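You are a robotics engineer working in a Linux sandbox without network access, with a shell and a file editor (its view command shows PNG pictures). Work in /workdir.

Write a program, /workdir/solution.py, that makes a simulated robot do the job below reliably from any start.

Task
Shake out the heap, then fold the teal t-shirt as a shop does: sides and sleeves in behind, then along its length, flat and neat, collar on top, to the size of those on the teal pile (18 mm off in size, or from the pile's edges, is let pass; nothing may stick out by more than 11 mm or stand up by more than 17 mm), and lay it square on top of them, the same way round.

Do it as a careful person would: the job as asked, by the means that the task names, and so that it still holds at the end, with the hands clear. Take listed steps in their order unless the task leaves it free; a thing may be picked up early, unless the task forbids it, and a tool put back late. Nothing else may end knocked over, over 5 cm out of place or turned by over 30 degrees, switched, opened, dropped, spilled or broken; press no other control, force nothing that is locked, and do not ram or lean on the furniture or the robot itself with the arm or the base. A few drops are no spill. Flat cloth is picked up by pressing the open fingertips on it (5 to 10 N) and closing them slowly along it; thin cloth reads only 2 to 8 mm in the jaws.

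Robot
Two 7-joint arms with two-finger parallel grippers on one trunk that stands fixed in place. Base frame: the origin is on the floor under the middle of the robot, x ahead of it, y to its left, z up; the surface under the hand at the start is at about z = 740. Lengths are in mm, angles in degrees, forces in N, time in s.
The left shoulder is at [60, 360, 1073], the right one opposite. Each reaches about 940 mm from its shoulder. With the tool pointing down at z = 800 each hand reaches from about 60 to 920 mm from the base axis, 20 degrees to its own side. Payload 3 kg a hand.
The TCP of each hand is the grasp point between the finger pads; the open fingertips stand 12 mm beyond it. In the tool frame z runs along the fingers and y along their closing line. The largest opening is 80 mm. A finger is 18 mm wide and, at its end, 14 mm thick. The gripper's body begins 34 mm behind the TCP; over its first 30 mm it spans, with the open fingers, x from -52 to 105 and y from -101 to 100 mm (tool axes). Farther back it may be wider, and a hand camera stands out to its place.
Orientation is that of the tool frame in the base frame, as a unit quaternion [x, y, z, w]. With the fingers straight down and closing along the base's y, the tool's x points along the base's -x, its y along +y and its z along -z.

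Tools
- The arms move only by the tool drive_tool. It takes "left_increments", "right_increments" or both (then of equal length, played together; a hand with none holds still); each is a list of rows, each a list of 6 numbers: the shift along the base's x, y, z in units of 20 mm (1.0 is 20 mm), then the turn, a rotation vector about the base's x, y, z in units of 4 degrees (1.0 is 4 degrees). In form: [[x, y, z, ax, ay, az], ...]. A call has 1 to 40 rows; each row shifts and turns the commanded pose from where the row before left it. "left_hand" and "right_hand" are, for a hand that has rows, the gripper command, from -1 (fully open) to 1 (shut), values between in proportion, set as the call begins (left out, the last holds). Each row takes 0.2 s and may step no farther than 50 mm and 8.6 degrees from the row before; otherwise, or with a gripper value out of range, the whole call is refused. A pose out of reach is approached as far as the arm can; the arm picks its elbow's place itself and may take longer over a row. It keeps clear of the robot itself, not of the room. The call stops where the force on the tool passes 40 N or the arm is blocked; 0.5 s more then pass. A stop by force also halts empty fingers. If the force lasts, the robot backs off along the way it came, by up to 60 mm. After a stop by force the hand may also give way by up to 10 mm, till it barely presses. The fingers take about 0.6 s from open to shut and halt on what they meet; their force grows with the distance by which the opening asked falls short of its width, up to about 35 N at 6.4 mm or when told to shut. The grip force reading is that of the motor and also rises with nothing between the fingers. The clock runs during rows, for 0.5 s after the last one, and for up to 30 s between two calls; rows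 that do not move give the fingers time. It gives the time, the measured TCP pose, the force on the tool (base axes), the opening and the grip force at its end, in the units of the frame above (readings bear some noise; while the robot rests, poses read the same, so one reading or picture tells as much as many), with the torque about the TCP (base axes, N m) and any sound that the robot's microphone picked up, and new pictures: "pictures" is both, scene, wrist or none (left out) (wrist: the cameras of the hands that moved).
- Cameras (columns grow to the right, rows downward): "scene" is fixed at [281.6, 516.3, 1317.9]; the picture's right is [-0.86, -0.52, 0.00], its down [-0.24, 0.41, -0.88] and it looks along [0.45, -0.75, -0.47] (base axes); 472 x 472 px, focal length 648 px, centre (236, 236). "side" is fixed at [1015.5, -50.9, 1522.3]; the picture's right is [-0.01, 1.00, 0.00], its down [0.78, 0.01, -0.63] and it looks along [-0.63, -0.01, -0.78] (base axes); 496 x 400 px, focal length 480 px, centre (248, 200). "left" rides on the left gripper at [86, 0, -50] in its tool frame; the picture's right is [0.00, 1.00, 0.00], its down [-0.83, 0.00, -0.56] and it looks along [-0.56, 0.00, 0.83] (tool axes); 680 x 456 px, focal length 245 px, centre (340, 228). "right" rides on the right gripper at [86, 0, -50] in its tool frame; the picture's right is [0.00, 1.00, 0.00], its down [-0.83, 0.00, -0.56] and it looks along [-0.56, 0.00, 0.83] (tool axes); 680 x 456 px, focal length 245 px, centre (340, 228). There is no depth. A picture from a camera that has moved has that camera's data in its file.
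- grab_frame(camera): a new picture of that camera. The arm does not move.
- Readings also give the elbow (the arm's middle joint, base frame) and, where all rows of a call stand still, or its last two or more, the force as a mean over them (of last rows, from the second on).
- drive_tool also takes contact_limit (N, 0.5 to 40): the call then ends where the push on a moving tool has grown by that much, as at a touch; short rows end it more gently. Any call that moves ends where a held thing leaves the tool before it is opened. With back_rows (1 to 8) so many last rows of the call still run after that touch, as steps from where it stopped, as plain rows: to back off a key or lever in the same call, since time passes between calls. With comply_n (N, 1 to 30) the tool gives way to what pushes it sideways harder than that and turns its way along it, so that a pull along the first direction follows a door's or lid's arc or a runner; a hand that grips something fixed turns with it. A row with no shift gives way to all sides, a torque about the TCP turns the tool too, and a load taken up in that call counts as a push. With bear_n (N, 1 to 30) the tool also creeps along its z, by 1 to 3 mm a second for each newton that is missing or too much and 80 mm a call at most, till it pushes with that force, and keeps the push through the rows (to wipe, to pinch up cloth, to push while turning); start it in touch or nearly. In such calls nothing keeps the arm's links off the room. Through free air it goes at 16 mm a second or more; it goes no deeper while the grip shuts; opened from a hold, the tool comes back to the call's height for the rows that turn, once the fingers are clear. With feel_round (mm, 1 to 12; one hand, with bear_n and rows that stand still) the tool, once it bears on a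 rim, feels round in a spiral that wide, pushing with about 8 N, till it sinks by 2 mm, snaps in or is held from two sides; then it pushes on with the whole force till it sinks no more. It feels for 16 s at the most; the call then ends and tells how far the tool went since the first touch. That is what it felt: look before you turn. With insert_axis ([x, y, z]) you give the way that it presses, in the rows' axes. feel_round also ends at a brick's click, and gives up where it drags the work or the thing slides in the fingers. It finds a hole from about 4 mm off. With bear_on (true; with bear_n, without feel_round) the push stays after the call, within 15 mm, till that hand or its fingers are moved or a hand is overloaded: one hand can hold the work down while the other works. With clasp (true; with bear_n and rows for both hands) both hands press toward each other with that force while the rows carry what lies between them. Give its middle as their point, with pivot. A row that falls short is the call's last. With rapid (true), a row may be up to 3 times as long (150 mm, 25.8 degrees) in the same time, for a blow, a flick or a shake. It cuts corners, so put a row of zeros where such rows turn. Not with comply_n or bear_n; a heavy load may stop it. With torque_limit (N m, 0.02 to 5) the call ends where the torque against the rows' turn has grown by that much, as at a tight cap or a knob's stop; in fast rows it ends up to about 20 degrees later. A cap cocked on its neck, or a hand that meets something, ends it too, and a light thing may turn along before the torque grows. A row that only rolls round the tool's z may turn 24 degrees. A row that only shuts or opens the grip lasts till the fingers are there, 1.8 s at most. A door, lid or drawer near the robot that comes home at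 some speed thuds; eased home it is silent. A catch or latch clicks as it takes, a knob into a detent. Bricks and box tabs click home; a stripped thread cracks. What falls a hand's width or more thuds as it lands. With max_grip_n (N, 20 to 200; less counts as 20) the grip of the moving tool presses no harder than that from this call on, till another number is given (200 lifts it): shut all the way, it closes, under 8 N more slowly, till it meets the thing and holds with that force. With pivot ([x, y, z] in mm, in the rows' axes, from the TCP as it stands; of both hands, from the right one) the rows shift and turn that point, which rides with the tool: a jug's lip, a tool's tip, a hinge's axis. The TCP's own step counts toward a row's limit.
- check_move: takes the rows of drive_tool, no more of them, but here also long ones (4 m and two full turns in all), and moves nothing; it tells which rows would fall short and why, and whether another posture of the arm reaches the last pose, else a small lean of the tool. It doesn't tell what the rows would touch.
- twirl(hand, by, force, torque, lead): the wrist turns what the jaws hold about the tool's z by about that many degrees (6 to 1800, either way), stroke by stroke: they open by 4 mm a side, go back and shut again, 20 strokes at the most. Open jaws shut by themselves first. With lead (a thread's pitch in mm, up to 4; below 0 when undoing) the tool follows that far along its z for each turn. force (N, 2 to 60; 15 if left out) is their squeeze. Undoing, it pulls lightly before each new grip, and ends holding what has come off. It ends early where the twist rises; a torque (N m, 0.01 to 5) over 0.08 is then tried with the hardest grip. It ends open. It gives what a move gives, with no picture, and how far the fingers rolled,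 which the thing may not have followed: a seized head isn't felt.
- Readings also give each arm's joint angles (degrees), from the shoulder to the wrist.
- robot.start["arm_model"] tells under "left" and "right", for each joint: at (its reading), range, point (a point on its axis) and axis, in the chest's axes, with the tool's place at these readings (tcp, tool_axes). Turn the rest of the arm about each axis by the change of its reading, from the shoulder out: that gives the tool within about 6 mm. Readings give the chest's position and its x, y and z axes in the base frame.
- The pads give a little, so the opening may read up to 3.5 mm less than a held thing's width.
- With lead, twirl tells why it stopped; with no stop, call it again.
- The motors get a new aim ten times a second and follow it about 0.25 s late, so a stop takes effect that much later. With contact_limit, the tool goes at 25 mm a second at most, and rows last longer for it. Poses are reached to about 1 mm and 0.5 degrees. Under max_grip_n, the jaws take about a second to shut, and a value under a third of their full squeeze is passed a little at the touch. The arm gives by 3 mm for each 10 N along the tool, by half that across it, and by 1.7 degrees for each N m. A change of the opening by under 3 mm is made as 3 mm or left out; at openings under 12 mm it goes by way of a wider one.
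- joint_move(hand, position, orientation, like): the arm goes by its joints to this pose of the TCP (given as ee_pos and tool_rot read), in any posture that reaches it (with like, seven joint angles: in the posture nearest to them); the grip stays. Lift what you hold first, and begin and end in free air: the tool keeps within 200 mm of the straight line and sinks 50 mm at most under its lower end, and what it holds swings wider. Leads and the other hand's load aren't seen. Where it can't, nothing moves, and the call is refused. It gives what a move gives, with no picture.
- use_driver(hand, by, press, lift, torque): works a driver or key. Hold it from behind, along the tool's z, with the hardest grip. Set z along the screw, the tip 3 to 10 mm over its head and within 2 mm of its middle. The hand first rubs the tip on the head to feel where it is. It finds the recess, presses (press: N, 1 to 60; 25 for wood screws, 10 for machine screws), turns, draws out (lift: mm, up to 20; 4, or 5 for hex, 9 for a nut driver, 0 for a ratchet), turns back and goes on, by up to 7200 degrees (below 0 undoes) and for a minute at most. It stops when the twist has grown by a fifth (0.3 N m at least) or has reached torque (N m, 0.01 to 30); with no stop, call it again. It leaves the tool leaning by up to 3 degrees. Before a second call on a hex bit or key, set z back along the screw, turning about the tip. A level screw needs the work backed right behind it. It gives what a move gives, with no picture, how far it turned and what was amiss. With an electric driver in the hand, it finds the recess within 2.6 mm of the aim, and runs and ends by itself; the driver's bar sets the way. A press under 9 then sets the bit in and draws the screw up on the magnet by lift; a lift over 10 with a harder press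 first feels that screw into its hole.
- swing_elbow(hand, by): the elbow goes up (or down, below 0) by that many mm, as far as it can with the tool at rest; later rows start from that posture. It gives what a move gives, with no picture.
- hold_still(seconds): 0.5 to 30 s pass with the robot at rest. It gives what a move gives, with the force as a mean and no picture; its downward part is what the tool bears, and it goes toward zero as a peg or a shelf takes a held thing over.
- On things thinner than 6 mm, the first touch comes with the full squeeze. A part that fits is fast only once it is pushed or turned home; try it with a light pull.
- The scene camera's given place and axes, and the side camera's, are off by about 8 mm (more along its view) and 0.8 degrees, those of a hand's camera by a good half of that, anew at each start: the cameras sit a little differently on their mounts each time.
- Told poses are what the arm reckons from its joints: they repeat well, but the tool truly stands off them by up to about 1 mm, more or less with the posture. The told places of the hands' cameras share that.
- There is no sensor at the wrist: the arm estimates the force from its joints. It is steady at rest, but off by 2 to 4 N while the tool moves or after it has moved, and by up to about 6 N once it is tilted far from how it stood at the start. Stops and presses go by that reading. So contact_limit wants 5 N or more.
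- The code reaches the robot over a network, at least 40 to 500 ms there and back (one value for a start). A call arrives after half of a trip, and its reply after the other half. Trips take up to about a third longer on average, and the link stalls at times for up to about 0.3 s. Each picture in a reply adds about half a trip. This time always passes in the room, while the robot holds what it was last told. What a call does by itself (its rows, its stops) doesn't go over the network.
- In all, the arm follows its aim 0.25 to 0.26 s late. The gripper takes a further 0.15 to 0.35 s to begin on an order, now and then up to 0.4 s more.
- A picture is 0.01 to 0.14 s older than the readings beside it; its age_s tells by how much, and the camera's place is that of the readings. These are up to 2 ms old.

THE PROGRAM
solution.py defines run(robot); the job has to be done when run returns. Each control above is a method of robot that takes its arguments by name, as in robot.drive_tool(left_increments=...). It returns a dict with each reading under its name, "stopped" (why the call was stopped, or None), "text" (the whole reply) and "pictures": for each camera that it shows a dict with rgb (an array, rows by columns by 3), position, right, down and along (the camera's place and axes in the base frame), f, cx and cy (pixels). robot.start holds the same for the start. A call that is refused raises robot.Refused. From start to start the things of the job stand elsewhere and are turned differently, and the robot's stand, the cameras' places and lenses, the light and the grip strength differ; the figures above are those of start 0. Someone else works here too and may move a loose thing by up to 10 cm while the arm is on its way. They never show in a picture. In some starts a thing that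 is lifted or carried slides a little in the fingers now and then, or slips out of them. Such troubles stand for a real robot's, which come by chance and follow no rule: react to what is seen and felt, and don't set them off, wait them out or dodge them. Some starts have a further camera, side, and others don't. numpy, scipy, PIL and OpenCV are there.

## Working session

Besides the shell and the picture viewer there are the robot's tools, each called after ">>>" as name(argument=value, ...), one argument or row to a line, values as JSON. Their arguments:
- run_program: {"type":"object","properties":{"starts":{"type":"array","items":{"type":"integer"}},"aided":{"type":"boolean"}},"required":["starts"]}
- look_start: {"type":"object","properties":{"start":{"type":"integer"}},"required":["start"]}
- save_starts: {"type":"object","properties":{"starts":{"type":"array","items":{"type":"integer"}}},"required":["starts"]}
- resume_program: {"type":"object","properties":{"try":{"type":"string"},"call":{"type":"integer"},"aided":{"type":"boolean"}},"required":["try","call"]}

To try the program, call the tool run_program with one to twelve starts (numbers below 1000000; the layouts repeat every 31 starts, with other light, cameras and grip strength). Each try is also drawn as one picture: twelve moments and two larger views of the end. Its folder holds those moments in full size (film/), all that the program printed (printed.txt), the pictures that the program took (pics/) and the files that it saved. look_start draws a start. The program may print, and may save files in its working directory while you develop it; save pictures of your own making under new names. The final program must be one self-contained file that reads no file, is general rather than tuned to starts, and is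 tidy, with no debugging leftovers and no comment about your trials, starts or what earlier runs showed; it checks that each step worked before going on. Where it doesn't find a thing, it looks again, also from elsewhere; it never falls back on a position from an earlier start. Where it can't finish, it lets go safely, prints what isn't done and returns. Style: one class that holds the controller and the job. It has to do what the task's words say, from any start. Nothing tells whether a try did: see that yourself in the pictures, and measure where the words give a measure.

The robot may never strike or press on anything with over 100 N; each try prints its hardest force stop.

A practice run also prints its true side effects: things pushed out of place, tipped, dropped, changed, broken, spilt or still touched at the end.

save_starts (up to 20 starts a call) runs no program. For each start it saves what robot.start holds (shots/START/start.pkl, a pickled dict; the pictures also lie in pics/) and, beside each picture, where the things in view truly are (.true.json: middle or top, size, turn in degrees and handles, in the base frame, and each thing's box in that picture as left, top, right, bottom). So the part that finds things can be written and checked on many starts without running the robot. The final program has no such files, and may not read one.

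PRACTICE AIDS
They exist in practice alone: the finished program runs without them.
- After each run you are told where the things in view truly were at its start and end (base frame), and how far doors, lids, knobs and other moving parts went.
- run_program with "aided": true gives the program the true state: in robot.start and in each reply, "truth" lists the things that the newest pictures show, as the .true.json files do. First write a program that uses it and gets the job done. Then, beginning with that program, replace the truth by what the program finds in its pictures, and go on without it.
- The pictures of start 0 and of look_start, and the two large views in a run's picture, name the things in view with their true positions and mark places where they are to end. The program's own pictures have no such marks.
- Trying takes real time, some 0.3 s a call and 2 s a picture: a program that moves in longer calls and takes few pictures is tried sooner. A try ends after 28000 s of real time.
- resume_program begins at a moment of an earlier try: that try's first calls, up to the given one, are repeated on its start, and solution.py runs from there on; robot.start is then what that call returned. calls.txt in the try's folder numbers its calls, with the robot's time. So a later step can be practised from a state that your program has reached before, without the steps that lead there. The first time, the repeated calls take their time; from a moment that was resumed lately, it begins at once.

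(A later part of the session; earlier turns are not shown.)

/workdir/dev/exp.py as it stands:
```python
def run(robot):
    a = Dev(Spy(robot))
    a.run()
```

```bash
cd /workdir; ls dev runs | head -100; wc -l dev/core.py dev/arm.py dev/job.py dev/log.py dev/exp.py; cat dev/core.py
```

```text
dev:
__pycache__
arm.py
arm_014.py
build.sh
core.py
dry.py
exp.py
exp_014.py
exp_024.py
exp_026.py
exp_full.py
hmap.py
job.py
job_008.py
job_010.py
job_012.py
job_013.py
job_014.py
kin.py
lib.py
log.py
mont.py
multi.py
snaps.py
t_cal.py
t_fit.py
t_pile.py
top.py
tops.py

runs:
002_start0
003_start0
003_start1
003_start2
004_start0
004_start1
004_start2
004_start3
004_start5
004_start6
005_start1
005_start12
005_start15
005_start32
005_start43
005_start46
005_start63
005_start74
005_start77
006_start13
006_start18
006_start2
006_start7
007_start16
008_start1
008_start3
008_start32
008_start34
008_start35
008_start39
008_start4
008_start63
008_start65
008_start66
008_start70
008_start8
009_start0
009_start1
009_start31
009_start32
009_start35
009_start39
009_start4
009_start62
009_start63
009_start66
009_start70
009_start8
010_start0
010_start1
010_start31
010_start32
010_start35
010_start39
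010_start4
010_start62
010_start63
010_start66
010_start70
010_start8
011_start1
011_start125
011_start156
011_start32
011_start63
011_start94
012_start0
012_start16
  307 dev/core.py
  126 dev/arm.py
  372 dev/job.py
   81 dev/log.py
    3 dev/exp.py
  889 total
import cv2
import numpy as np
from scipy.optimize import least_squares
from scipy.spatial import cKDTree
from scipy.spatial.transform import Rotation

HANDS = ("left", "right")
DOWN = Rotation.from_quat([0, 1, 0, 0])
UP = np.array([0, 0, 1, 0, 0, 0])
CREASE = 99
HALF = np.array([(13, 0), (9, 28), (0, 51), (13, 64), (47, 147), (119, 266), (214, 210), (202, 169),
                 (478, 170)], float)


def unit(v):
    return np.asarray(v, float) / max(np.linalg.norm(v), 1e-9)


def heading(v):
    return np.degrees(np.arctan2(v[1], v[0]))


def wrapped(degrees):
    return (degrees + 180) % 360 - 180


def ray(degrees):
    return np.array([np.cos(np.radians(degrees)), np.sin(np.radians(degrees))])


def across(v):
    return np.array([-v[1], v[0]])


def rotation(pose):
    lean = Rotation.from_rotvec([pose[5], -pose[4], 0], degrees=True)
    return lean * Rotation.from_euler("z", pose[3], degrees=True) * DOWN


def leaned(point, z, yaw, lean):
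    """The leaned pose whose fingers stay in the upright plane that they have at that yaw."""
    tilt = Rotation.from_rotvec([lean[1], -lean[0], 0], degrees=True)
    ridge = tilt.inv().apply(np.cross(np.r_[across(ray(yaw)), 0], tilt.apply([0, 0, 1])))
    return np.r_[point, z, yaw + wrapped(heading(ridge) - yaw), lean]


def require(condition, trouble):
    if not condition:
        raise RuntimeError(trouble)


def place(frame, points):
    """Points of a plane figure, put at frame = (x, y, heading)."""
    axis = ray(frame[2])
    return np.asarray(points, float) @ np.array([axis, across(axis)]) + frame[:2]


def local(frame, points):
    axis = ray(frame[2])
    return (np.asarray(points, float) - frame[:2]) @ np.array([axis, across(axis)]).T


def trace(polygon, step=4.0):
    """Evenly spaced points round a polygon, with their outward normals."""
    ring = np.vstack([polygon, polygon[:1]])
    run = np.r_[0, np.cumsum(np.linalg.norm(np.diff(ring, axis=0), axis=1))]
    at = np.linspace(0, run[-1], max(int(run[-1] / step), 8), endpoint=False)
    points = np.c_[np.interp(at, run, ring[:, 0]), np.interp(at, run, ring[:, 1])]
    along = np.roll(points, -1, 0) - np.roll(points, 1, 0)
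    along /= np.linalg.norm(along, axis=1, keepdims=True) + 1e-9
    turn = np.sign(cv2.contourArea(points.astype("f4"), oriented=True))
    return points, turn * np.c_[along[:, 1], -along[:, 0]]


def project(cam, points):
    d = np.asarray(points, float) - cam["position"]
    depth = np.maximum(d @ cam["along"], 1e-3)
    return np.stack([cam["cx"] + cam["f"] * (d @ cam["right"]) / depth,
                     cam["cy"] + cam["f"] * (d @ cam["down"]) / depth], -1) - 0.5


class TopView:
    """A picture redrawn as seen from straight above on a level plane."""

    def __init__(self, cam, z, centre, half=520, step=1.5):
        self.cam, self.z, self.step = cam, z, step
        self.origin = np.asarray(centre, float) - half
        n = int(2 * half / step)
        x, y = np.meshgrid(self.origin[0] + step * np.arange(n), self.origin[1] + step * np.arange(n))
        uv = np.clip(project(cam, np.stack([x, y, np.full_like(x, z)], -1)), -9, 9999).astype("f4")
        self.rgb = cv2.remap(cam["rgb"].astype("f4"), uv[..., 0], uv[..., 1], cv2.INTER_LINEAR)
        self.seen = (uv.min(-1) > 1) & (uv < np.array(cam["rgb"].shape[1::-1]) - 2).all(-1)
        r, g, b = cv2.split(cv2.GaussianBlur(self.rgb, (0, 0), 1.0))
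        cold = (g + b) / 2
        self.teal = ((cold - r > 0.08 * (cold + r) + 2) & (g > 1.1 * r) & self.seen).astype("u1")
        self.teal = cv2.morphologyEx(self.teal, cv2.MORPH_OPEN, np.ones((3, 3), "u1"))

    def pixels(self, points):
        return np.round((np.asarray(points) - self.origin) / self.step).astype("i4")

    def fill(self, polygon):
        return cv2.fillPoly(np.zeros_like(self.teal), [self.pixels(polygon)], 1)

    def outlines(self, mask, least=4000):
        found = cv2.findContours(mask, cv2.RETR_EXTERNAL, cv2.CHAIN_APPROX_NONE)[0]
        found = sorted((c for c in found if cv2.contourArea(c) * self.step ** 2 > least), key=cv2.contourArea)
        return [c[:, 0] * self.step + self.origin for c in found[::-1]]

    def prints(self, least=300):
        """(area, middle) of the light patches that teal cloth surrounds, the largest first."""
        found, tree = cv2.findContours(self.teal, cv2.RETR_CCOMP, cv2.CHAIN_APPROX_NONE)
        patches = []
        for c, link in zip(found, tree[0] if found else []):
            m = cv2.moments(c)
            if link[3] >= 0 and m["m00"] * self.step ** 2 > least:
                inside = cv2.fillPoly(np.zeros_like(self.teal), [c], 1) > 0
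                blue = np.median(self.rgb[inside][:, 2])
                red = np.median(self.rgb[inside][:, 0])
                if blue > 0.74 * red and red > 1.3 * np.median(self.rgb[self.teal > 0][:, 0]):
                    patches.append((m["m00"] * self.step ** 2,
                                    np.array([m["m10"], m["m01"]]) / m["m00"] * self.step + self.origin))
        return sorted(patches, key=lambda p: -p[0])


def settle(model, outline, frame, reaches=(25, 15, 10, 7, 7), weights=None):
    """Slides a model outline onto a seen one; gives the frame and each model point's miss."""
    points, normals = model
    seen, seen_normals = trace(outline, 3.0)
    seen_normals = sum(np.roll(seen_normals, k, 0) for k in (-1, 0, 1)) / 3
    tree = cKDTree(np.c_[seen, 14 * seen_normals])
    frame = np.array(frame, float)
    for reach in list(reaches) + [None]:
        p, n = place(frame, points), place(np.r_[0, 0, frame[2]], normals)
        miss, nearest = tree.query(np.c_[p, 14 * n])
        if reach is None:
            return frame, miss
        w = 1 / (1 + (miss / reach) ** 4) * (1 if weights is None else weights)
        arm = p - frame[:2]
        jacobian = np.c_[n, np.radians(arm[:, 0] * n[:, 1] - arm[:, 1] * n[:, 0])]
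        gap = ((seen[nearest] - p) * n).sum(1)
        frame += np.linalg.solve(jacobian.T @ (jacobian * w[:, None]) + 0.05 * np.eye(3), jacobian.T @ (w * gap))


def match(polygon, outline, headings=range(0, 360, 8), keep=5, cell=6.0):
    """The frame at which most of a polygon's edge lies on a seen outline, with each point's miss."""
    model = trace(polygon)
    middle = model[0].mean(0)
    size = 192
    seen, seen_normals = trace(outline)
    origin = seen.mean(0) - cell * size / 2

    def field(points, normals):
        grid = np.zeros((size, size), complex)
        at = np.round(points / cell).astype(int) % size
        np.add.at(grid, (at[:, 0], at[:, 1]), normals[:, 0] + 1j * normals[:, 1])
        return np.fft.fft2(grid)

    k = np.fft.fftfreq(size)
    target = field(seen - origin, seen_normals) * np.exp(-2 * (np.pi * 1.5) ** 2 * (k[:, None] ** 2 + k ** 2))
    trials = []
    for angle in headings:
        turn = np.r_[0, 0, angle]
        score = np.fft.ifft2(target * field(place(turn, model[0] - middle), place(turn, model[1])).conj()).real
        best = np.unravel_index(score.argmax(), score.shape)
        trials.append((score.max(), np.r_[origin + cell * np.array(best) - place(turn, middle), angle]))
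    fits = [settle(model, outline, f) for _, f in sorted(trials, key=lambda t: -t[0])[:keep]]
    return max(fits, key=lambda fit: np.sum(1 / (1 + (fit[1] / 10) ** 4)))


def pattern(near=None, far=None):
    """The shirt's outline, with a side folded in at that distance from the middle."""
    halves = [HALF if c is None else np.vstack([HALF[:4], (np.interp(c, HALF[3:5, 1], HALF[3:5, 0]), c), (HALF[-1, 0], c)])
              for c in (far, near)]
    return np.vstack([halves[0], halves[1][:0:-1] * [1, -1]])


SHIRT = pattern()


def corrected(cam, mount):
    """A hand camera's data with its mount's offset (mm) and twist (degrees), in its own axes, put right."""
    axes = np.array([cam["right"], cam["down"], cam["along"]])
    right, down, along = Rotation.from_rotvec(mount[3:6], degrees=True).as_matrix().T @ axes
    return dict(cam, position=cam["position"] + mount[:3] @ axes, right=right, down=down, along=along)


def sight_lines(cam, pixels):
    p = np.asarray(pixels, float) + 0.5
    rays = (cam["along"] + np.outer((p[:, 0] - cam["cx"]) / cam["f"], cam["right"])
            + np.outer((p[:, 1] - cam["cy"]) / cam["f"], cam["down"]))
    return rays / np.linalg.norm(rays, axis=1, keepdims=True)


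def calibrate(shots, z, centre):
    """The mounts of the hand cameras at which the sight lines to the same features meet."""
    sift = cv2.SIFT_create(900, contrastThreshold=0.008, enable_precise_upscale=True)
    marks = []
    for _, cam in shots:
        view = TopView(cam, z + 20, centre, 450, 1.6)
        grey = np.clip(view.rgb.mean(2), 0, 255).astype("u1")
        keys, codes = sift.detectAndCompute(grey, cv2.erode(view.seen.astype("u1"), np.ones((15, 15), "u1")))
        at = np.array([k.pt for k in keys]).reshape(-1, 2) * view.step + view.origin
        marks.append((at, project(cam, np.c_[at, np.full(len(at), view.z)]), codes))
    pairs = []
    for i in range(len(shots)):
        for j in range(i):
            if min(len(marks[i][0]), len(marks[j][0])) < 2:
                continue
            good = np.array([(m.queryIdx, m.trainIdx) for m, n in cv2.BFMatcher().knnMatch(marks[i][2], marks[j][2], 2)
                             if m.distance < 0.8 * n.distance], int).reshape(-1, 2)
            good = good[np.linalg.norm(marks[i][0][good[:, 0]] - marks[j][0][good[:, 1]], axis=1) < 45]
            if len(good):
                pairs.append((i, j, marks[i][1][good[:, 0]], marks[j][1][good[:, 1]]))

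    def misses(x):
        cams = [corrected(cam, x.reshape(2, -1)[HANDS.index(hand)]) for hand, cam in shots]
        gaps = [x / np.tile([5, 5, 5, 0.5, 0.5, 0.5], 2)]
        for i, j, a, b in pairs:
            normal = np.cross(sight_lines(cams[i], a), sight_lines(cams[j], b))
            gaps.append(normal @ (cams[i]["position"] - cams[j]["position"]) / (np.linalg.norm(normal, axis=1) + 0.03))
        return np.concatenate(gaps)

    x = np.zeros(12)
    for scale in (5.0, 1.0):
        x = least_squares(misses, x, loss="cauchy", f_scale=scale, max_nfev=15).x
    return dict(zip(HANDS, x.reshape(2, -1)))


def box(length, width):
    return np.array([(1, 1), (-1, 1), (-1, -1), (1, -1)]) * [length / 2, width / 2]


def square_up(outline, frame, size):
    """Sets each side of a rectangle on the outline; gives its frame, its size and the share of it that was seen."""
    points, normals = trace(outline, 2.0)
    frame, size = np.array(frame, float), np.array(size, float)
    for reach in (30, 18, 10, 8):
        p, n = local(frame, points), local(np.r_[0, 0, frame[2]], normals)
        sides, turns, share = np.array([size / 2, -size / 2]).T, [], []
        for axis in (0, 1):
            for k, sign in enumerate((1, -1)):
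                near = ((abs(p[:, axis] - sides[axis, k]) < reach) & (sign * n[:, axis] > 0.6)
                        & (abs(p[:, 1 - axis]) < 0.45 * size[1 - axis]))
                share.append(min(near.sum() * 2.0 / (0.9 * size[1 - axis]), 1))
                if near.sum() > 15:
                    slope, sides[axis, k] = np.polyfit(p[near, 1 - axis], p[near, axis], 1)
                    turns.append((slope if axis else -slope, p[near, 1 - axis].var() * near.sum()))
        turn = np.average([t for t, _ in turns], weights=[w for _, w in turns]) if turns else 0.0
        frame = np.r_[place(frame, sides.mean(1)), frame[2] + np.degrees(turn)]
        size = sides[:, 0] - sides[:, 1]
    return frame, size, float(np.mean(share))


def find_pile(view, size):
    """The folded shirt that shows its print: (frame with its axis toward the collar, size, score, print)."""
    best = None
    for _, middle in view.prints(4000):
        for outline in view.outlines(view.teal):
            if cv2.pointPolygonTest(outline.astype("f4"), tuple(middle), False) < 0:
                continue
            model = trace(box(*size))
            fits = [settle(model, outline, np.r_[middle + 0.175 * size[0] * ray(a), a]) for a in range(0, 360, 15)]
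            frame = max(fits, key=lambda fit: np.sum(1 / (1 + (fit[1] / 10) ** 4)))[0]
            found = min((square_up(outline, frame + [0, 0, a], size) for a in (0, 90, 180, 270)),
                        key=lambda f: np.linalg.norm(local(f[0], middle) + [0.175 * size[0], 0]) - 30 * f[2])
            if best is None or found[2] > best[2]:
                best = (*found, middle)
    return best if best and best[2] > 0.6 else None


def find_table(views, point):
    """The table's edge between the robot and a point on the table, as a frame whose axis points inward."""
    votes = seen = 0
    for view in views:
        r, _, b = cv2.split(cv2.blur(view.rgb, (3, 3)) + 1)
        warmth = np.log(r / b) + 0.15 * np.log(r)
        cloth = cv2.dilate(view.teal, np.ones((7, 7), "u1")) > 0
        round_point = cv2.circle(np.zeros_like(view.teal), tuple(view.pixels(point)), int(190 / view.step), 1, -1) > 0
        wood = np.percentile(warmth[round_point & view.seen & ~cloth], 65)
        votes = votes + (((warmth > wood - 0.2) | cloth) & view.seen)
        seen = seen + view.seen
    top = cv2.morphologyEx((votes > 0.5 * seen).astype("u1"), cv2.MORPH_OPEN, np.ones((9, 9), "u1"))
    points, _ = trace(views[0].outlines(top)[0])
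    best = None
    for angle in np.arange(-80, 80, 0.5):
        depth = points @ ray(angle)
        facing = (depth < np.asarray(point) @ ray(angle)) & (np.linalg.norm(points - point, axis=1) < 600)
        counts, bins = np.histogram(depth[facing], np.arange(-200, 1000, 3.0))
        counts = np.convolve(counts, [1, 2, 1], "same")
        if best is None or counts.max() > best[0]:
            best = (counts.max(), np.r_[(bins[counts.argmax()] + 1.5) * ray(angle), angle])
    return best[1]


def tips(outline, reach=45):
    """(angle, point, outward direction) of an outline's corners, the sharpest first."""
    points, _ = trace(outline, 3.0)
    k = int(reach / 3)
    found = []
    for i in set(cv2.convexHull(points.astype("f4"), returnPoints=False)[:, 0]):
        a, b = unit(points[i - k] - points[i]), unit(points[(i + k) % len(points)] - points[i])
        found.append((np.degrees(np.arccos(np.clip(a @ b, -1, 1))), points[i], -unit(a + b)))
    kept = []
    for tip in sorted(found, key=lambda t: t[0]):
        if all(np.linalg.norm(tip[1] - t[1]) > 40 for t in kept):
            kept.append(tip)
    return kept
```

```bash
cd /workdir; cat dev/arm.py
```

```text
class ShirtFolder:
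    def __init__(self, robot):
        self.robot = robot
        self.read = robot.start
        chest = np.array(robot.start["chest position"])
        self.shoulder = {h: chest + robot.start["arm_model"][h]["point"][0] for h in HANDS}
        self.posture = {h: robot.start[h + "_joint angles"] for h in HANDS}
        self.aim = {h: self.measured(h, 0.0) for h in HANDS}
        self.mount = {h: np.zeros(6) for h in HANDS}
        self.table_z = 740.0
        self.hint = None

    # ---- the arms ----

    def measured(self, hand, near_yaw):
        turn = Rotation.from_quat(self.read[hand + "_tool_rot"])
        z = turn.apply([0, 0, 1])
        pose = np.r_[self.read[hand + "_ee_pos"], 0, unit(z[:2]) * np.degrees(np.arccos(np.clip(-z[2], -1, 1)))]
        yaw = (rotation(pose).inv() * turn).as_rotvec(degrees=True)[2]
        pose[3] = near_yaw + wrapped(-yaw - near_yaw)
        return pose

    def stretch(self, hand, pose):
        """How far the wrist is from the shoulder."""
        lean = np.radians(np.linalg.norm(pose[4:]))
        z = np.r_[np.sin(lean) * unit(pose[4:]), -np.cos(lean)]
        to = pose[:3] - 207 * z - self.shoulder[hand]
        return np.hypot(to @ z, np.linalg.norm(to - (to @ z) * z) - 88)

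    def outward(self, hand, point):
        return unit(np.asarray(point[:2]) - self.shoulder[hand][:2])

    def eased(self, hand, pose):
        """The pose, leaned (and at last drawn in) until the arm reaches it."""
        pose = np.array(pose, float)
        pose[2] = max(pose[2], self.table_z + 10)
        out = self.outward(hand, pose)
        side = 1 if hand == "right" else -1
        pose[3] = heading(out) + side * np.clip(side * (pose[3] - heading(out)), -108, 198)
        while self.stretch(hand, pose) < 235 and pose[4:] @ out > -30:
            pose[4:] -= 0.5 * out
        while self.stretch(hand, pose) > 713:
            if pose[4:] @ out < 60:
                pose[4:] += 0.25 * out
            else:
                pose[:2] -= 2 * out
        return pose

    @staticmethod
    def increments(track):
        track = np.array(track)
        turns = Rotation.concatenate([rotation(p) for p in track])
        return np.c_[np.diff(track[:, :3], axis=0) / 20, (turns[1:] * turns[:-1].inv()).as_rotvec(degrees=True) / 4]

    def drive(self, rows, grip=None, **options):
        arguments = {h + "_increments": r for h, r in rows.items()}
        arguments.update({h + "_hand": float(np.clip(1 - w / 40, -1, 1)) for h, w in (grip or {}).items()})
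        self.read = self.robot.drive_tool(**arguments, **options)
        return self.read

    def tracks(self, paths, speed, rapid):
        """Cuts the hands' paths into equally many rows, each within a row's limits."""
        legs = len(next(iter(paths.values())))
        speeds = np.broadcast_to(speed, legs)
        track = {h: [self.aim[h]] for h in paths}
        for leg in range(legs):
            ends = {h: (track[h][-1], self.eased(h, p[leg])) for h, p in paths.items()}
            count = max(1, *(int(np.ceil(np.linalg.norm((b - a)[:3]) / speeds[leg] - 1e-6)) for a, b in ends.values()))
            while True:
                part = {h: [a] + [self.eased(h, a + (b - a) * (i + 1) / count) for i in range(count)]
                        for h, (a, b) in ends.items()}
                for h in part:
                    gap = self.eased(h, part[h][0]) - part[h][0]
                    part[h][1:] = [p - gap * (1 - (i + 1) / count) for i, p in enumerate(part[h][1:])]
                steps = np.vstack([self.increments(p) for p in part.values()])
                excess = max(np.linalg.norm(steps[:, 3:], axis=1).max() * 4 / 8.4,
                             np.linalg.norm(steps[:, :3], axis=1).max() * 20 / 49.8) / (3 if rapid else 1)
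                if excess <= 1:
                    break
                count = max(count + 1, int(count * min(excess, 2)))
            for h in paths:
                track[h] += part[h][1:]
        return track

    def glide(self, paths, speed=48.0, grip=None, rest=0, rapid=False, pictures="none"):
        """Moves one hand or both, in step, through poses; tells whether they got to the last."""
        track = self.tracks({h: np.atleast_2d(np.array(p, float)) for h, p in paths.items()}, speed, rapid)
        track = {h: t + t[-1:] * rest for h, t in track.items()}
        total = len(next(iter(track.values()))) - 1
        for first in range(0, total, 40):
            last = min(first + 40, total)
            reply = self.drive({h: self.increments(t[first:last + 1]).tolist() for h, t in track.items()}, grip,
                               rapid=rapid, pictures=pictures if last == total else "none")
            cut = bool(reply["stopped"]) or "out of reach" in reply["text"]
            for h in track:
                now = self.measured(h, track[h][last][3] if not cut else self.nearest(track[h][first:last + 1], h)[3])
                self.aim[h] = now if cut or np.linalg.norm((now - track[h][last])[:3]) > 25 else track[h][last]
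            if cut:
                break
        return all(np.linalg.norm(self.aim[h] - t[-1]) < 12 for h, t in track.items())

    def nearest(self, poses, hand):
        return min(poses, key=lambda p: np.linalg.norm(p[:3] - self.read[hand + "_ee_pos"]))

    def travel(self, poses, grip=None, pictures="none"):
        """Takes empty hands through free air, by their joints if the straight way is barred."""
        if self.glide(poses, 100, grip, rest=1, rapid=True, pictures=pictures):
            return
        for h in sorted(poses, key=lambda h: -abs(poses[h][1])):
            goal = self.eased(h, poses[h])
            if not self.glide({h: goal}, 100, grip, rapid=True):
                self.read = self.robot.joint_move(hand=h, position=goal[:3].tolist(),
                                                  orientation=rotation(goal).as_quat().tolist(), like=self.posture[h])
                self.aim[h] = self.measured(h, goal[3])
        require(self.glide(poses, 100, grip, rest=1, rapid=True, pictures=pictures), "a hand found no way")

    def reaches(self, paths):
        """Whether the arms can go through these poses, as far as the robot itself is in the way."""
        rows = {h + "_increments": self.increments([self.aim[h], *(self.eased(h, p) for p in path)]).tolist()
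                for h, path in paths.items()}
        return "fall short" not in self.robot.check_move(**rows)["text"]

    def moved(self, hand, dz):
        return self.aim[hand] + dz * UP
```

```bash
cd /workdir; cat dev/job.py
```

```text
    # ---- hands on cloth ----

    def touching(self, hand, point, yaw):
        """The pose in which both fingertips touch the table at a point, leaned as far as the reach asks."""
        camera = ray(yaw + 180)
        out = camera @ self.outward(hand, point)
        way = np.sign(out) * camera
        for lean in range(int(min(32 if out > 0 else 15, 7 + 30 * abs(out))) + 1):
            sin, cos = np.sin(np.radians(lean)), np.cos(np.radians(lean))
            pose = np.r_[np.asarray(point) - 12 * sin * way, self.table_z + 12 * cos + 6 * sin, yaw, lean * way]
            if 236 < self.stretch(hand, pose) < 711:
                return pose
        return None

    def grip_pose(self, hand, point, closing, slack):
        """A touching pose that closes along a heading, give or take a slack; None if out of reach."""
        azimuth = heading(self.outward(hand, point))
        side = 1 if hand == "right" else -1
        for off in sorted(np.arange(-slack, slack + 1, 5), key=abs):
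            pose = self.touching(hand, point, azimuth + side * ((side * (closing + off - 90 - azimuth) - 22) % 180 + 22))
            if pose is not None:
                return pose
        return None

    def holding(self, *hands):
        return all(0.9 < self.read[h + "_width"] < 25 for h in hands)

    def pinch(self, poses, opening, thick=3.0, force=7):
        """Presses the open fingertips on the cloth and closes them."""
        require(all(p is not None for p in poses.values()), "the cloth lies out of reach")
        grip = {h: opening for h in poses}
        if any(self.aim[h][2] < p[2] + 110 for h, p in poses.items()):
            self.glide({h: self.moved(h, max(p[2] + 110 - self.aim[h][2], 0)) for h, p in poses.items()}, grip=grip)
        if not self.glide({h: [p + 90 * UP, p + (thick + 25) * UP] for h, p in poses.items()}, (90, 35), grip, 1, True):
            self.travel({h: p + 90 * UP for h, p in poses.items()}, grip)
        require(self.glide({h: p + thick * UP for h, p in poses.items()}, 13), "a hand did not get to the cloth")
        still, shut = {h: [[0] * 6] for h in poses}, {h: 0 for h in poses}
        if self.drive(still, shut, bear_n=force)["stopped"]:
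            for _ in range(3):
                if not self.drive(still, shut)["stopped"]:
                    break
            force = 0
        for h in poses:
            self.aim[h] = self.measured(h, self.aim[h][3]) - 0.3 * force * UP
        require(self.holding(*poses), "a pinch came up empty")

    def carry(self, paths, *pace, **options):
        """Moves hands that hold the cloth."""
        arrived = self.glide(paths, *pace, **options)
        require(self.holding(*paths), "the cloth slipped out of a hand")
        require(arrived, "an arm was stopped on its way")

    def shake(self, hands, times):
        self.carry({h: [self.moved(h, -90), self.aim[h]] * times for h in hands}, 95, rapid=True)

    def let_go(self, hands, opening, rise=90):
        self.drive({h: [[0] * 6] for h in hands}, {h: opening for h in hands})
        self.glide({h: self.moved(h, rise) for h in hands}, 45)

    def put_down(self):
        """Lays what is still held on the table, and takes both hands away."""
        held = [h for h in HANDS if self.holding(h)]
        last = [h for h in held[:1] if self.aim[h][2] > self.table_z + 70 or self.on_pile(self.aim[h][:2], 60)]
        others = [h for h in HANDS if h not in last]
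        self.let_go(others, 70, 100)
        self.travel({h: self.park(h) for h in others})
        for h in last:
            yaw, line = self.aim[h][3], self.line
            self.glide({h: [np.r_[self.aim[h][:2], self.table_z + 520, yaw, 0, 0],
                            np.r_[self.at(line, self.start + 150, 520), yaw, 0, 0],
                            np.r_[self.at(line, self.start + 330, 30), yaw, 0, 0]]})
            self.hint = self.aim[h][:2]
            self.let_go([h], 70)
            self.travel({h: self.park(h)})

    # ---- looking ----

    def camera(self, hand):
        return corrected(self.read["pictures"][hand], self.mount[hand])

    @staticmethod
    def park(hand):
        side = 1 if hand == "left" else -1
        return np.array([500, side * 400, 1020, -side * 130, 0, 0], float)

    def overhead(self, hand, point, height):
        """The pose that puts a hand's camera above a point, looking down."""
        azimuth = heading(self.outward(hand, point))
        yaw = np.clip(-180, azimuth - 200, azimuth - 150) if hand == "left" else np.clip(180, azimuth + 150, azimuth + 200)
        way = ray(yaw + 180)
        return np.r_[np.asarray(point) - 75 * way, self.table_z + height - 88, yaw, 34 * way]

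    def look(self, hand, point, height, z=4, park=True):
        poses = {hand: self.overhead(hand, point, height)}
        if park:
            other = HANDS[hand == "left"]
            poses[other] = self.park(other)
        self.travel(poses, {h: 80 for h in poses}, "wrist")
        self.view = TopView(self.camera(hand), self.table_z + z, point)
        return self.view

    def on_pile(self, point, margin):
        return (abs(local(self.pile, point)) < self.pile_size / 2 + margin).all()

    def shirt_outline(self, view):
        """The outline of the teal cloth that is not the pile, or None."""
        corners = place(self.pile, box(*(self.pile_size + 36)))
        eye = view.cam["position"]
        shadow = [eye[:2] + (corners - eye[:2]) * (eye[2] - view.z) / (eye[2] - z) for z in (self.table_z, self.pile_z)]
        hull = cv2.convexHull(np.vstack(shadow).astype("f4"))[:, 0]
        found = view.outlines(view.teal & (1 - view.fill(hull)), 9000)
        return found[0] if found else None

    def survey(self):
        shots = []
        for left, right in (([560, 250, 1200, 0, -12, 0], [540, -250, 1200, 0, -12, 0]),
                            ([600, 200, 1180, -90, 0, 15], [600, -200, 1180, 90, 0, -15]),
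                            ([640, 130, 1000, -180, 20, -15], [600, -220, 1000, 175, 20, 0]),
                            ([600, 200, 1200, -180, 30, 0], [560, -220, 1200, 175, 30, 0])):
            self.travel({"left": np.array(left), "right": np.array(right)}, pictures="wrist")
            shots += [(h, self.read["pictures"][h]) for h in HANDS]
        self.mount = calibrate(shots, self.table_z, (650, -50))
        cams = [corrected(cam, self.mount[h]) for h, cam in shots]
        self.pile_z = self.table_z + 41
        self.pile, self.pile_size, _, _ = find_pile(TopView(cams[-1], self.pile_z - 11, (650, -200)), (225, 200))
        self.middle = self.shirt_outline(TopView(cams[-2], self.table_z + 10, (650, 0))).mean(0)
        self.edge = find_table([TopView(c, self.table_z, (600, 50), 600, 4) for c in cams[:4] + cams[6:]], self.middle)

    def see_shirt(self, shape, point, height, park=True):
        """Fits a shape to the shirt; gives the share of its edge that fits."""
        view = self.look("left", point, height, park=park)
        self.outline = self.shirt_outline(view)
        require(self.outline is not None, "the shirt is not where it was laid")
        self.shape = shape
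        self.frame, miss = match(shape, self.outline)
        self.face_up = any(cv2.pointPolygonTest(self.outline.astype("f4"), tuple(p), False) > 0 for _, p in view.prints())
        self.middle, self.hint = self.outline.mean(0), place(self.frame, (30, 100))
        return np.mean(miss < 10)

    def spot(self, point, within=130):
        """Where a point of the pattern lies, going by the part of the outline round it; also the heading there."""
        model = trace(self.shape)
        weights = np.exp(-(np.linalg.norm(model[0] - point, axis=1) / within) ** 2) + 0.004
        frame = settle(model, self.outline, self.frame, (30, 20, 12, 8, 8), weights)[0]
        return place(frame, point), frame[2]

    def side_line(self, v):
        """The frame of the straight line through a folded side."""
        p = local(self.frame, trace(self.outline, 3.0)[0])
        p = p[(abs(p[:, 1] - v) < 45) & (p[:, 0] > 60) & (p[:, 0] < 450)]
        slope, offset = np.polyfit(p[:, 0], p[:, 1], 1)
        return np.r_[place(self.frame, (0, offset)), self.frame[2] + np.degrees(np.arctan(slope))]

    # ---- shaking out ----

    def at(self, depth, side, z=None):
        """A place given by its depth from the table's edge and its way along that edge."""
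        p = place(self.edge, (depth, side))
        return p if z is None else np.r_[p, self.table_z + z]

    def plan(self):
        self.near = self.edge[:2] @ ray(self.edge[2])
        pile_side = local(self.edge, place(self.pile, box(*self.pile_size)))[:, 1].max()
        self.hem_side = max(pile_side + 55, -130)
        self.depth = max(200, 600 - self.near)
        self.line = self.depth - 50
        self.start = max(self.hem_side + 110, 30)
        self.work = np.r_[self.at(np.clip(285, 560 - self.near, 675 - self.near), self.hem_side + 478), self.edge[2] - 90]
        self.strip = np.r_[self.at(max(14, 372 - self.near) + CREASE, max(pile_side + 38, -130) + 478), self.edge[2] - 90]

    def take_corner(self):
        """Pinches the shirt by a corner with the left hand, by the hinted one if there is one."""
        for point, height in ((self.middle, 330 if self.hint is None else 470), (place(self.work, (240, 0)), 560)):
            outline = self.shirt_outline(self.look("left", point, height, z=10))
            if outline is not None:
                break
        if outline is None:
            pose = self.grip_pose("left", place(self.pile, (-60, 60)), self.pile[2], 90)
            return self.pinch({"left": pose + (self.pile_z - self.table_z) * UP}, 80, 12)
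        self.middle = outline.mean(0)
        found = tips(outline)
        if self.hint is not None:
            found.sort(key=lambda tip: max(np.linalg.norm(tip[1] - self.hint), 50) + 0.5 * tip[0])
        poses = (self.grip_pose("left", tip - 22 * way, heading(way) + 90, 30) for _, tip, way in found
                 if local(self.edge, tip - 22 * way)[0] > 15)
        self.hint = self.middle + 200 * ray(np.random.uniform(0, 360))
        self.pinch({"left": next((p for p in poses if p is not None), None)}, 80)

    def lay_diagonal(self):
        """Shakes the shirt out by one corner, takes the corner that hangs lowest too, and lays it down by both."""
        yaw, line, start = self.aim["left"][3], self.line, self.start
        self.carry({"left": [self.moved("left", 150), np.r_[self.at(line, start + 50, 560), yaw, 0, 0]]}, 70, rapid=True)
        self.shake(["left"], 1)
        self.carry({"left": [np.r_[self.at(line, start, 490), yaw, 0, 0], np.r_[self.at(line, start + 490, 60), yaw, 0, 0]]})
        outline = self.shirt_outline(self.look("right", self.at(line, start + 70), 330, park=False))
        require(outline is not None, "the shirt's tail is not in sight")
        self.middle = outline.mean(0)
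        tip = outline[np.argmax(np.linalg.norm(outline - self.aim["left"][:2], axis=1))]
        way = unit(tip - outline[np.linalg.norm(outline - tip, axis=1) < 45].mean(0))
        self.hint = tip
        require(np.linalg.norm(tip - self.aim["left"][:2]) > 300, "the shirt did not fall open")
        self.pinch({"right": self.grip_pose("right", tip - 18 * way, heading(way) + 90, 45)}, 64)
        span = min(np.linalg.norm(self.aim["left"][:2] - self.aim["right"][:2]) + 55, 490)
        sides = {"right": self.hem_side + 10, "left": self.hem_side + 10 + span}
        end = self.depth - 150

        def pose(h, depth, z, slack=0):
            return np.r_[self.at(depth, sides[h] - (slack if h == "left" else 0), z), self.aim[h][3], 0, 0]

        self.carry({h: [self.moved(h, 90), pose(h, line + 50, 440)] for h in HANDS}, 60, rapid=True)
        self.shake(HANDS, 2)
        self.carry({h: [pose(h, min(end + 370, 850 - self.near), 350), pose(h, end + 30, 40), pose(h, end, 22, 15)]
                    for h in HANDS})
        self.let_go(["left"], 70)

    def lay(self, ends, way, height, tension, shakes=0, lead=0):
        """Lifts what the hands hold, and lays it down in a direction until they stand at their ends (x, y, yaw)."""
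        middle = np.mean([end[:2] for end in ends.values()], axis=0)

        def pose(h, back, z, pull):
            p = ends[h][:2] + unit(ends[h][:2] - middle) * pull / 2
            return np.r_[p - back * way, self.table_z + z, ends[h][2], 0, 0]

        run = height - 8 + lead
        self.carry({h: [self.moved(h, 25), pose(h, run, height + 30 * bool(shakes), tension)] for h in HANDS},
                   (25, 48), rest=0 if shakes else 3)
        if shakes:
            self.shake(HANDS, shakes)
        self.carry({h: [pose(h, run * 0.4 + 8, height * 0.4 + 13, tension), pose(h, 22, 30, tension), pose(h, 14, 22, 0)]
                    for h in HANDS}, (42, 30, 14))

    def spread(self, side):
        """Takes shoulder and hem of one side, shakes the shirt and lays that side down last, farthest away."""
        held = {"left": np.array([60, 128]), "right": np.array([462, 158])}
        self.pinch({h: self.grip_pose(h, self.spot(held[h] * [1, side])[0], self.frame[2] + 90, 90)
                    for h in HANDS if not self.holding(h)}, 44)
        turn = wrapped(self.work[2] - self.frame[2])
        ends = {h: np.r_[place(self.work, held[h]), self.aim[h][3] + turn] for h in HANDS}
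        self.carry({h: self.moved(h, 95) for h in HANDS})
        self.lay(ends, across(ray(self.work[2])), 420, 14, 2, 25)
        self.let_go(HANDS, 50)
        require(self.see_shirt(SHIRT, place(self.work, (240, 0)), 520) > 0.42
                and abs(wrapped(self.frame[2] - self.work[2])) < 30, "the shirt does not lie flat")

    def shake_out(self):
        self.take_corner()
        self.lay_diagonal()
        fit = self.see_shirt(SHIRT, self.at(self.depth, self.hem_side + 280), 520, park=False)
        self.hint = self.aim["right"][:2]
        require(fit > 0.4 and np.linalg.norm(local(self.frame, self.hint) - (462, 158)) < 80,
                "the hands did not hold a sleeve and the hem")
        self.spread(1)
        if not self.face_up:
            self.spread(-1)
            require(self.face_up, "the shirt does not lie face up")

    # ---- folding ----

    def fold_near_side(self):
        held = {"left": (46, -CREASE), "right": (464, -CREASE)}
        spots = {h: self.spot(held[h]) for h in HANDS}
        self.pinch({h: self.grip_pose(h, point, turn + 90, 20) for h, (point, turn) in spots.items()}, 44)
        ends = {h: np.r_[place(self.strip, held[h]), self.aim[h][3] + wrapped(self.strip[2] - spots[h][1])] for h in HANDS}
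        self.lay(ends, -across(ray(self.strip[2])), 385, 20, 1, 30)
        self.let_go(HANDS, 34, 70)
        require(self.see_shirt(pattern(CREASE), place(self.strip, (240, 0)), 470) > 0.8 and self.face_up,
                "the first side did not fold in cleanly")

    def fold_far_side(self):
        line = self.side_line(-CREASE)
        points = {h: place(line, (local(line, self.spot((u, CREASE))[0])[0], 2 * CREASE)) for h, u in zip(HANDS, (46, 464))}
        way = across(ray(line[2]))
        self.pinch({h: self.grip_pose(h, points[h], heading(way), 20) for h in HANDS}, 44)
        self.lay({h: np.r_[points[h], self.aim[h][3]] for h in HANDS}, way, 191, 20)
        self.let_go(HANDS, 34, 70)
        require(self.see_shirt(pattern(CREASE, CREASE), place(self.strip, (240, 0)), 450) > 0.85 and self.face_up,
                "the second side did not fold in cleanly")

    def pair(self, frame, half, z, roll=0, pitch=0):
        """Both hands to either side of a frame's axis, leaned inward, and leaned so that they reach and have room."""
        points = dict(zip(HANDS, place(frame, [(0, half), (0, -half)])))
        axes = np.r_[0, 0, frame[2]]
        lean, out = np.array([pitch, -roll], float), local(axes, self.outward("left", points["left"]))
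        while np.linalg.norm(lean) < 66 and self.stretch("left", np.r_[points["left"], z, 0, place(axes, lean)]) > 711:
            lean += 0.5 * unit(75 * out - lean)
        leans = dict(zip(HANDS, place(axes, [lean, lean * [1, -1]])))
        aside = across(self.outward("right", points["right"]))
        gap = (points["left"] - points["right"] - 3.5 * (leans["left"] - leans["right"])) @ aside
        leans["left"] -= min(max(self.room - gap, 0) / 3.5, 45) * aside
        return {h: leaned(points[h], z, frame[2] + turn, leans[h]) for h, turn in zip(HANDS, (-90, 90))}

    def follow(self, steps, *pace, **options):
        """Carries the cloth with both hands close together, with more room between the wrists where they meet."""
        while True:
            poses = [self.pair(*step) for step in steps]
            arrived = self.glide({h: [p[h] for p in poses] for h in HANDS}, *pace, **options)
            require(self.holding(*HANDS), "the cloth slipped out of a hand")
            if arrived:
                return
            require(self.room < 300, "an arm was stopped on its way")
            self.room += 25
            gone = np.argmin([np.linalg.norm((p["right"] - self.aim["right"])[:3]) for p in poses])
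            steps, pace = steps[gone:], (30,)

    def take_middle(self):
        """Pinches both edges of the strip where it is to be folded; gives the frame there, heading to the collar."""
        axis = (self.side_line(-CREASE) + self.side_line(CREASE)) / 2
        p = local(axis, self.outline)
        u = (p[:, 0].min() + np.median(p[(p[:, 0] > p[:, 0].max() - 30) & (abs(p[:, 1]) < 80), 0])) / 2 - self.SHIFT
        v = p[abs(p[:, 0] - u) < 20, 1]
        frame, half = np.r_[place(axis, (u, (v.max() + v.min()) / 2)), wrapped(axis[2] + 180)], np.ptp(v) / 2 - self.INSET
        points = dict(zip(HANDS, place(frame, [(0, half), (0, -half)])))
        poses = {h: self.touching(h, points[h], frame[2] + turn) for h, turn in zip(HANDS, (-90, 90))}
        self.pinch({"left": poses["left"]}, 76, 8, 9)
        require(poses["right"] is not None, "the strip lies out of reach")
        for self.room in (225, 250, 275, 300):
            aside = self.pair(frame, half, self.table_z + 50)["left"]
            tight = poses["right"] + np.r_[18 * unit(points["left"] - points["right"]), 0, 0, 0, 0]
            if self.reaches({"left": [aside] * 3, "right": [self.aim["right"], tight + 90 * UP, tight]}):
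                break
        self.carry({"left": [self.moved("left", 15), aside]}, 25)
        self.pinch({"right": poses["right"]}, 76, 8, 9)
        self.carry({"right": self.moved("right", 25)}, 25)
        return frame, half

    def over_pile(self, u, v=0):
        return np.r_[place(self.pile, (u, v)), self.pile[2]]

    def fold_onto_pile(self):
        frame, half = self.take_middle()
        z, top, span, roll, pitch = self.table_z, self.pile_z, self.SPAN, 15, self.PITCH
        clear = frame + np.r_[60 * unit((600, 0) - frame[:2]), -8]
        beside = self.over_pile(20, 200)
        self.follow([(frame, half, z + 60), ((frame + clear) / 2, span + 10, z + 180, 12), (clear, span + 5, z + 290, roll)]
                    + [(clear + (beside - clear) * part, span, top + 275, roll) for part in (0.33, 0.66, 1)]
                    + [(self.over_pile(126), span, top + 275, roll)], 32, rest=3, pictures="wrist")
        self.follow([(self.over_pile(126), span, top + 235, roll), (self.over_pile(0), span, top + 112, roll, pitch / 2),
                     (self.over_pile(-78), span, top + 46, roll, pitch), (self.over_pile(-88), half, top + 30, 0, pitch)],
                    (42, 42, 30, 14))
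        self.let_go(HANDS, 44, 80)

    def pat(self):
        path = []
        for u, v in ((55, 24), (55, -24), (0, -24), (0, 24), (-55, 24), (-55, -24), (-103, -24), (-103, 24)):
            pose = self.touching("right", place(self.pile, (u, v)), self.pile[2] + 180) + (self.pile_z - self.table_z) * UP
            path += [pose + dz * UP for dz in (42, 7, 7, 42)]
        self.travel({"right": path[0] + 30 * UP}, {"right": 80})
        self.glide({"right": path}, (45, 18, 18, 42) * 8)

    def see_stack(self):
        view = self.look("right", place(self.pile, (0, 0)), 430, z=52)
        self.outline = view.outlines(view.teal)[0]

    SHIFT, INSET, SPAN, PITCH = 6, 18, 60, 20

    def run(self):
        self.survey()
        self.plan()
        for _ in range(5):
            try:
                self.shake_out()
                self.fold_near_side()
                self.fold_far_side()
                self.fold_onto_pile()
                self.see_stack()
                self.pat()
                self.see_stack()
                return
            except (RuntimeError, self.robot.Refused) as trouble:
                print(f"Starting over: {trouble}.")
                self.put_down()
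```

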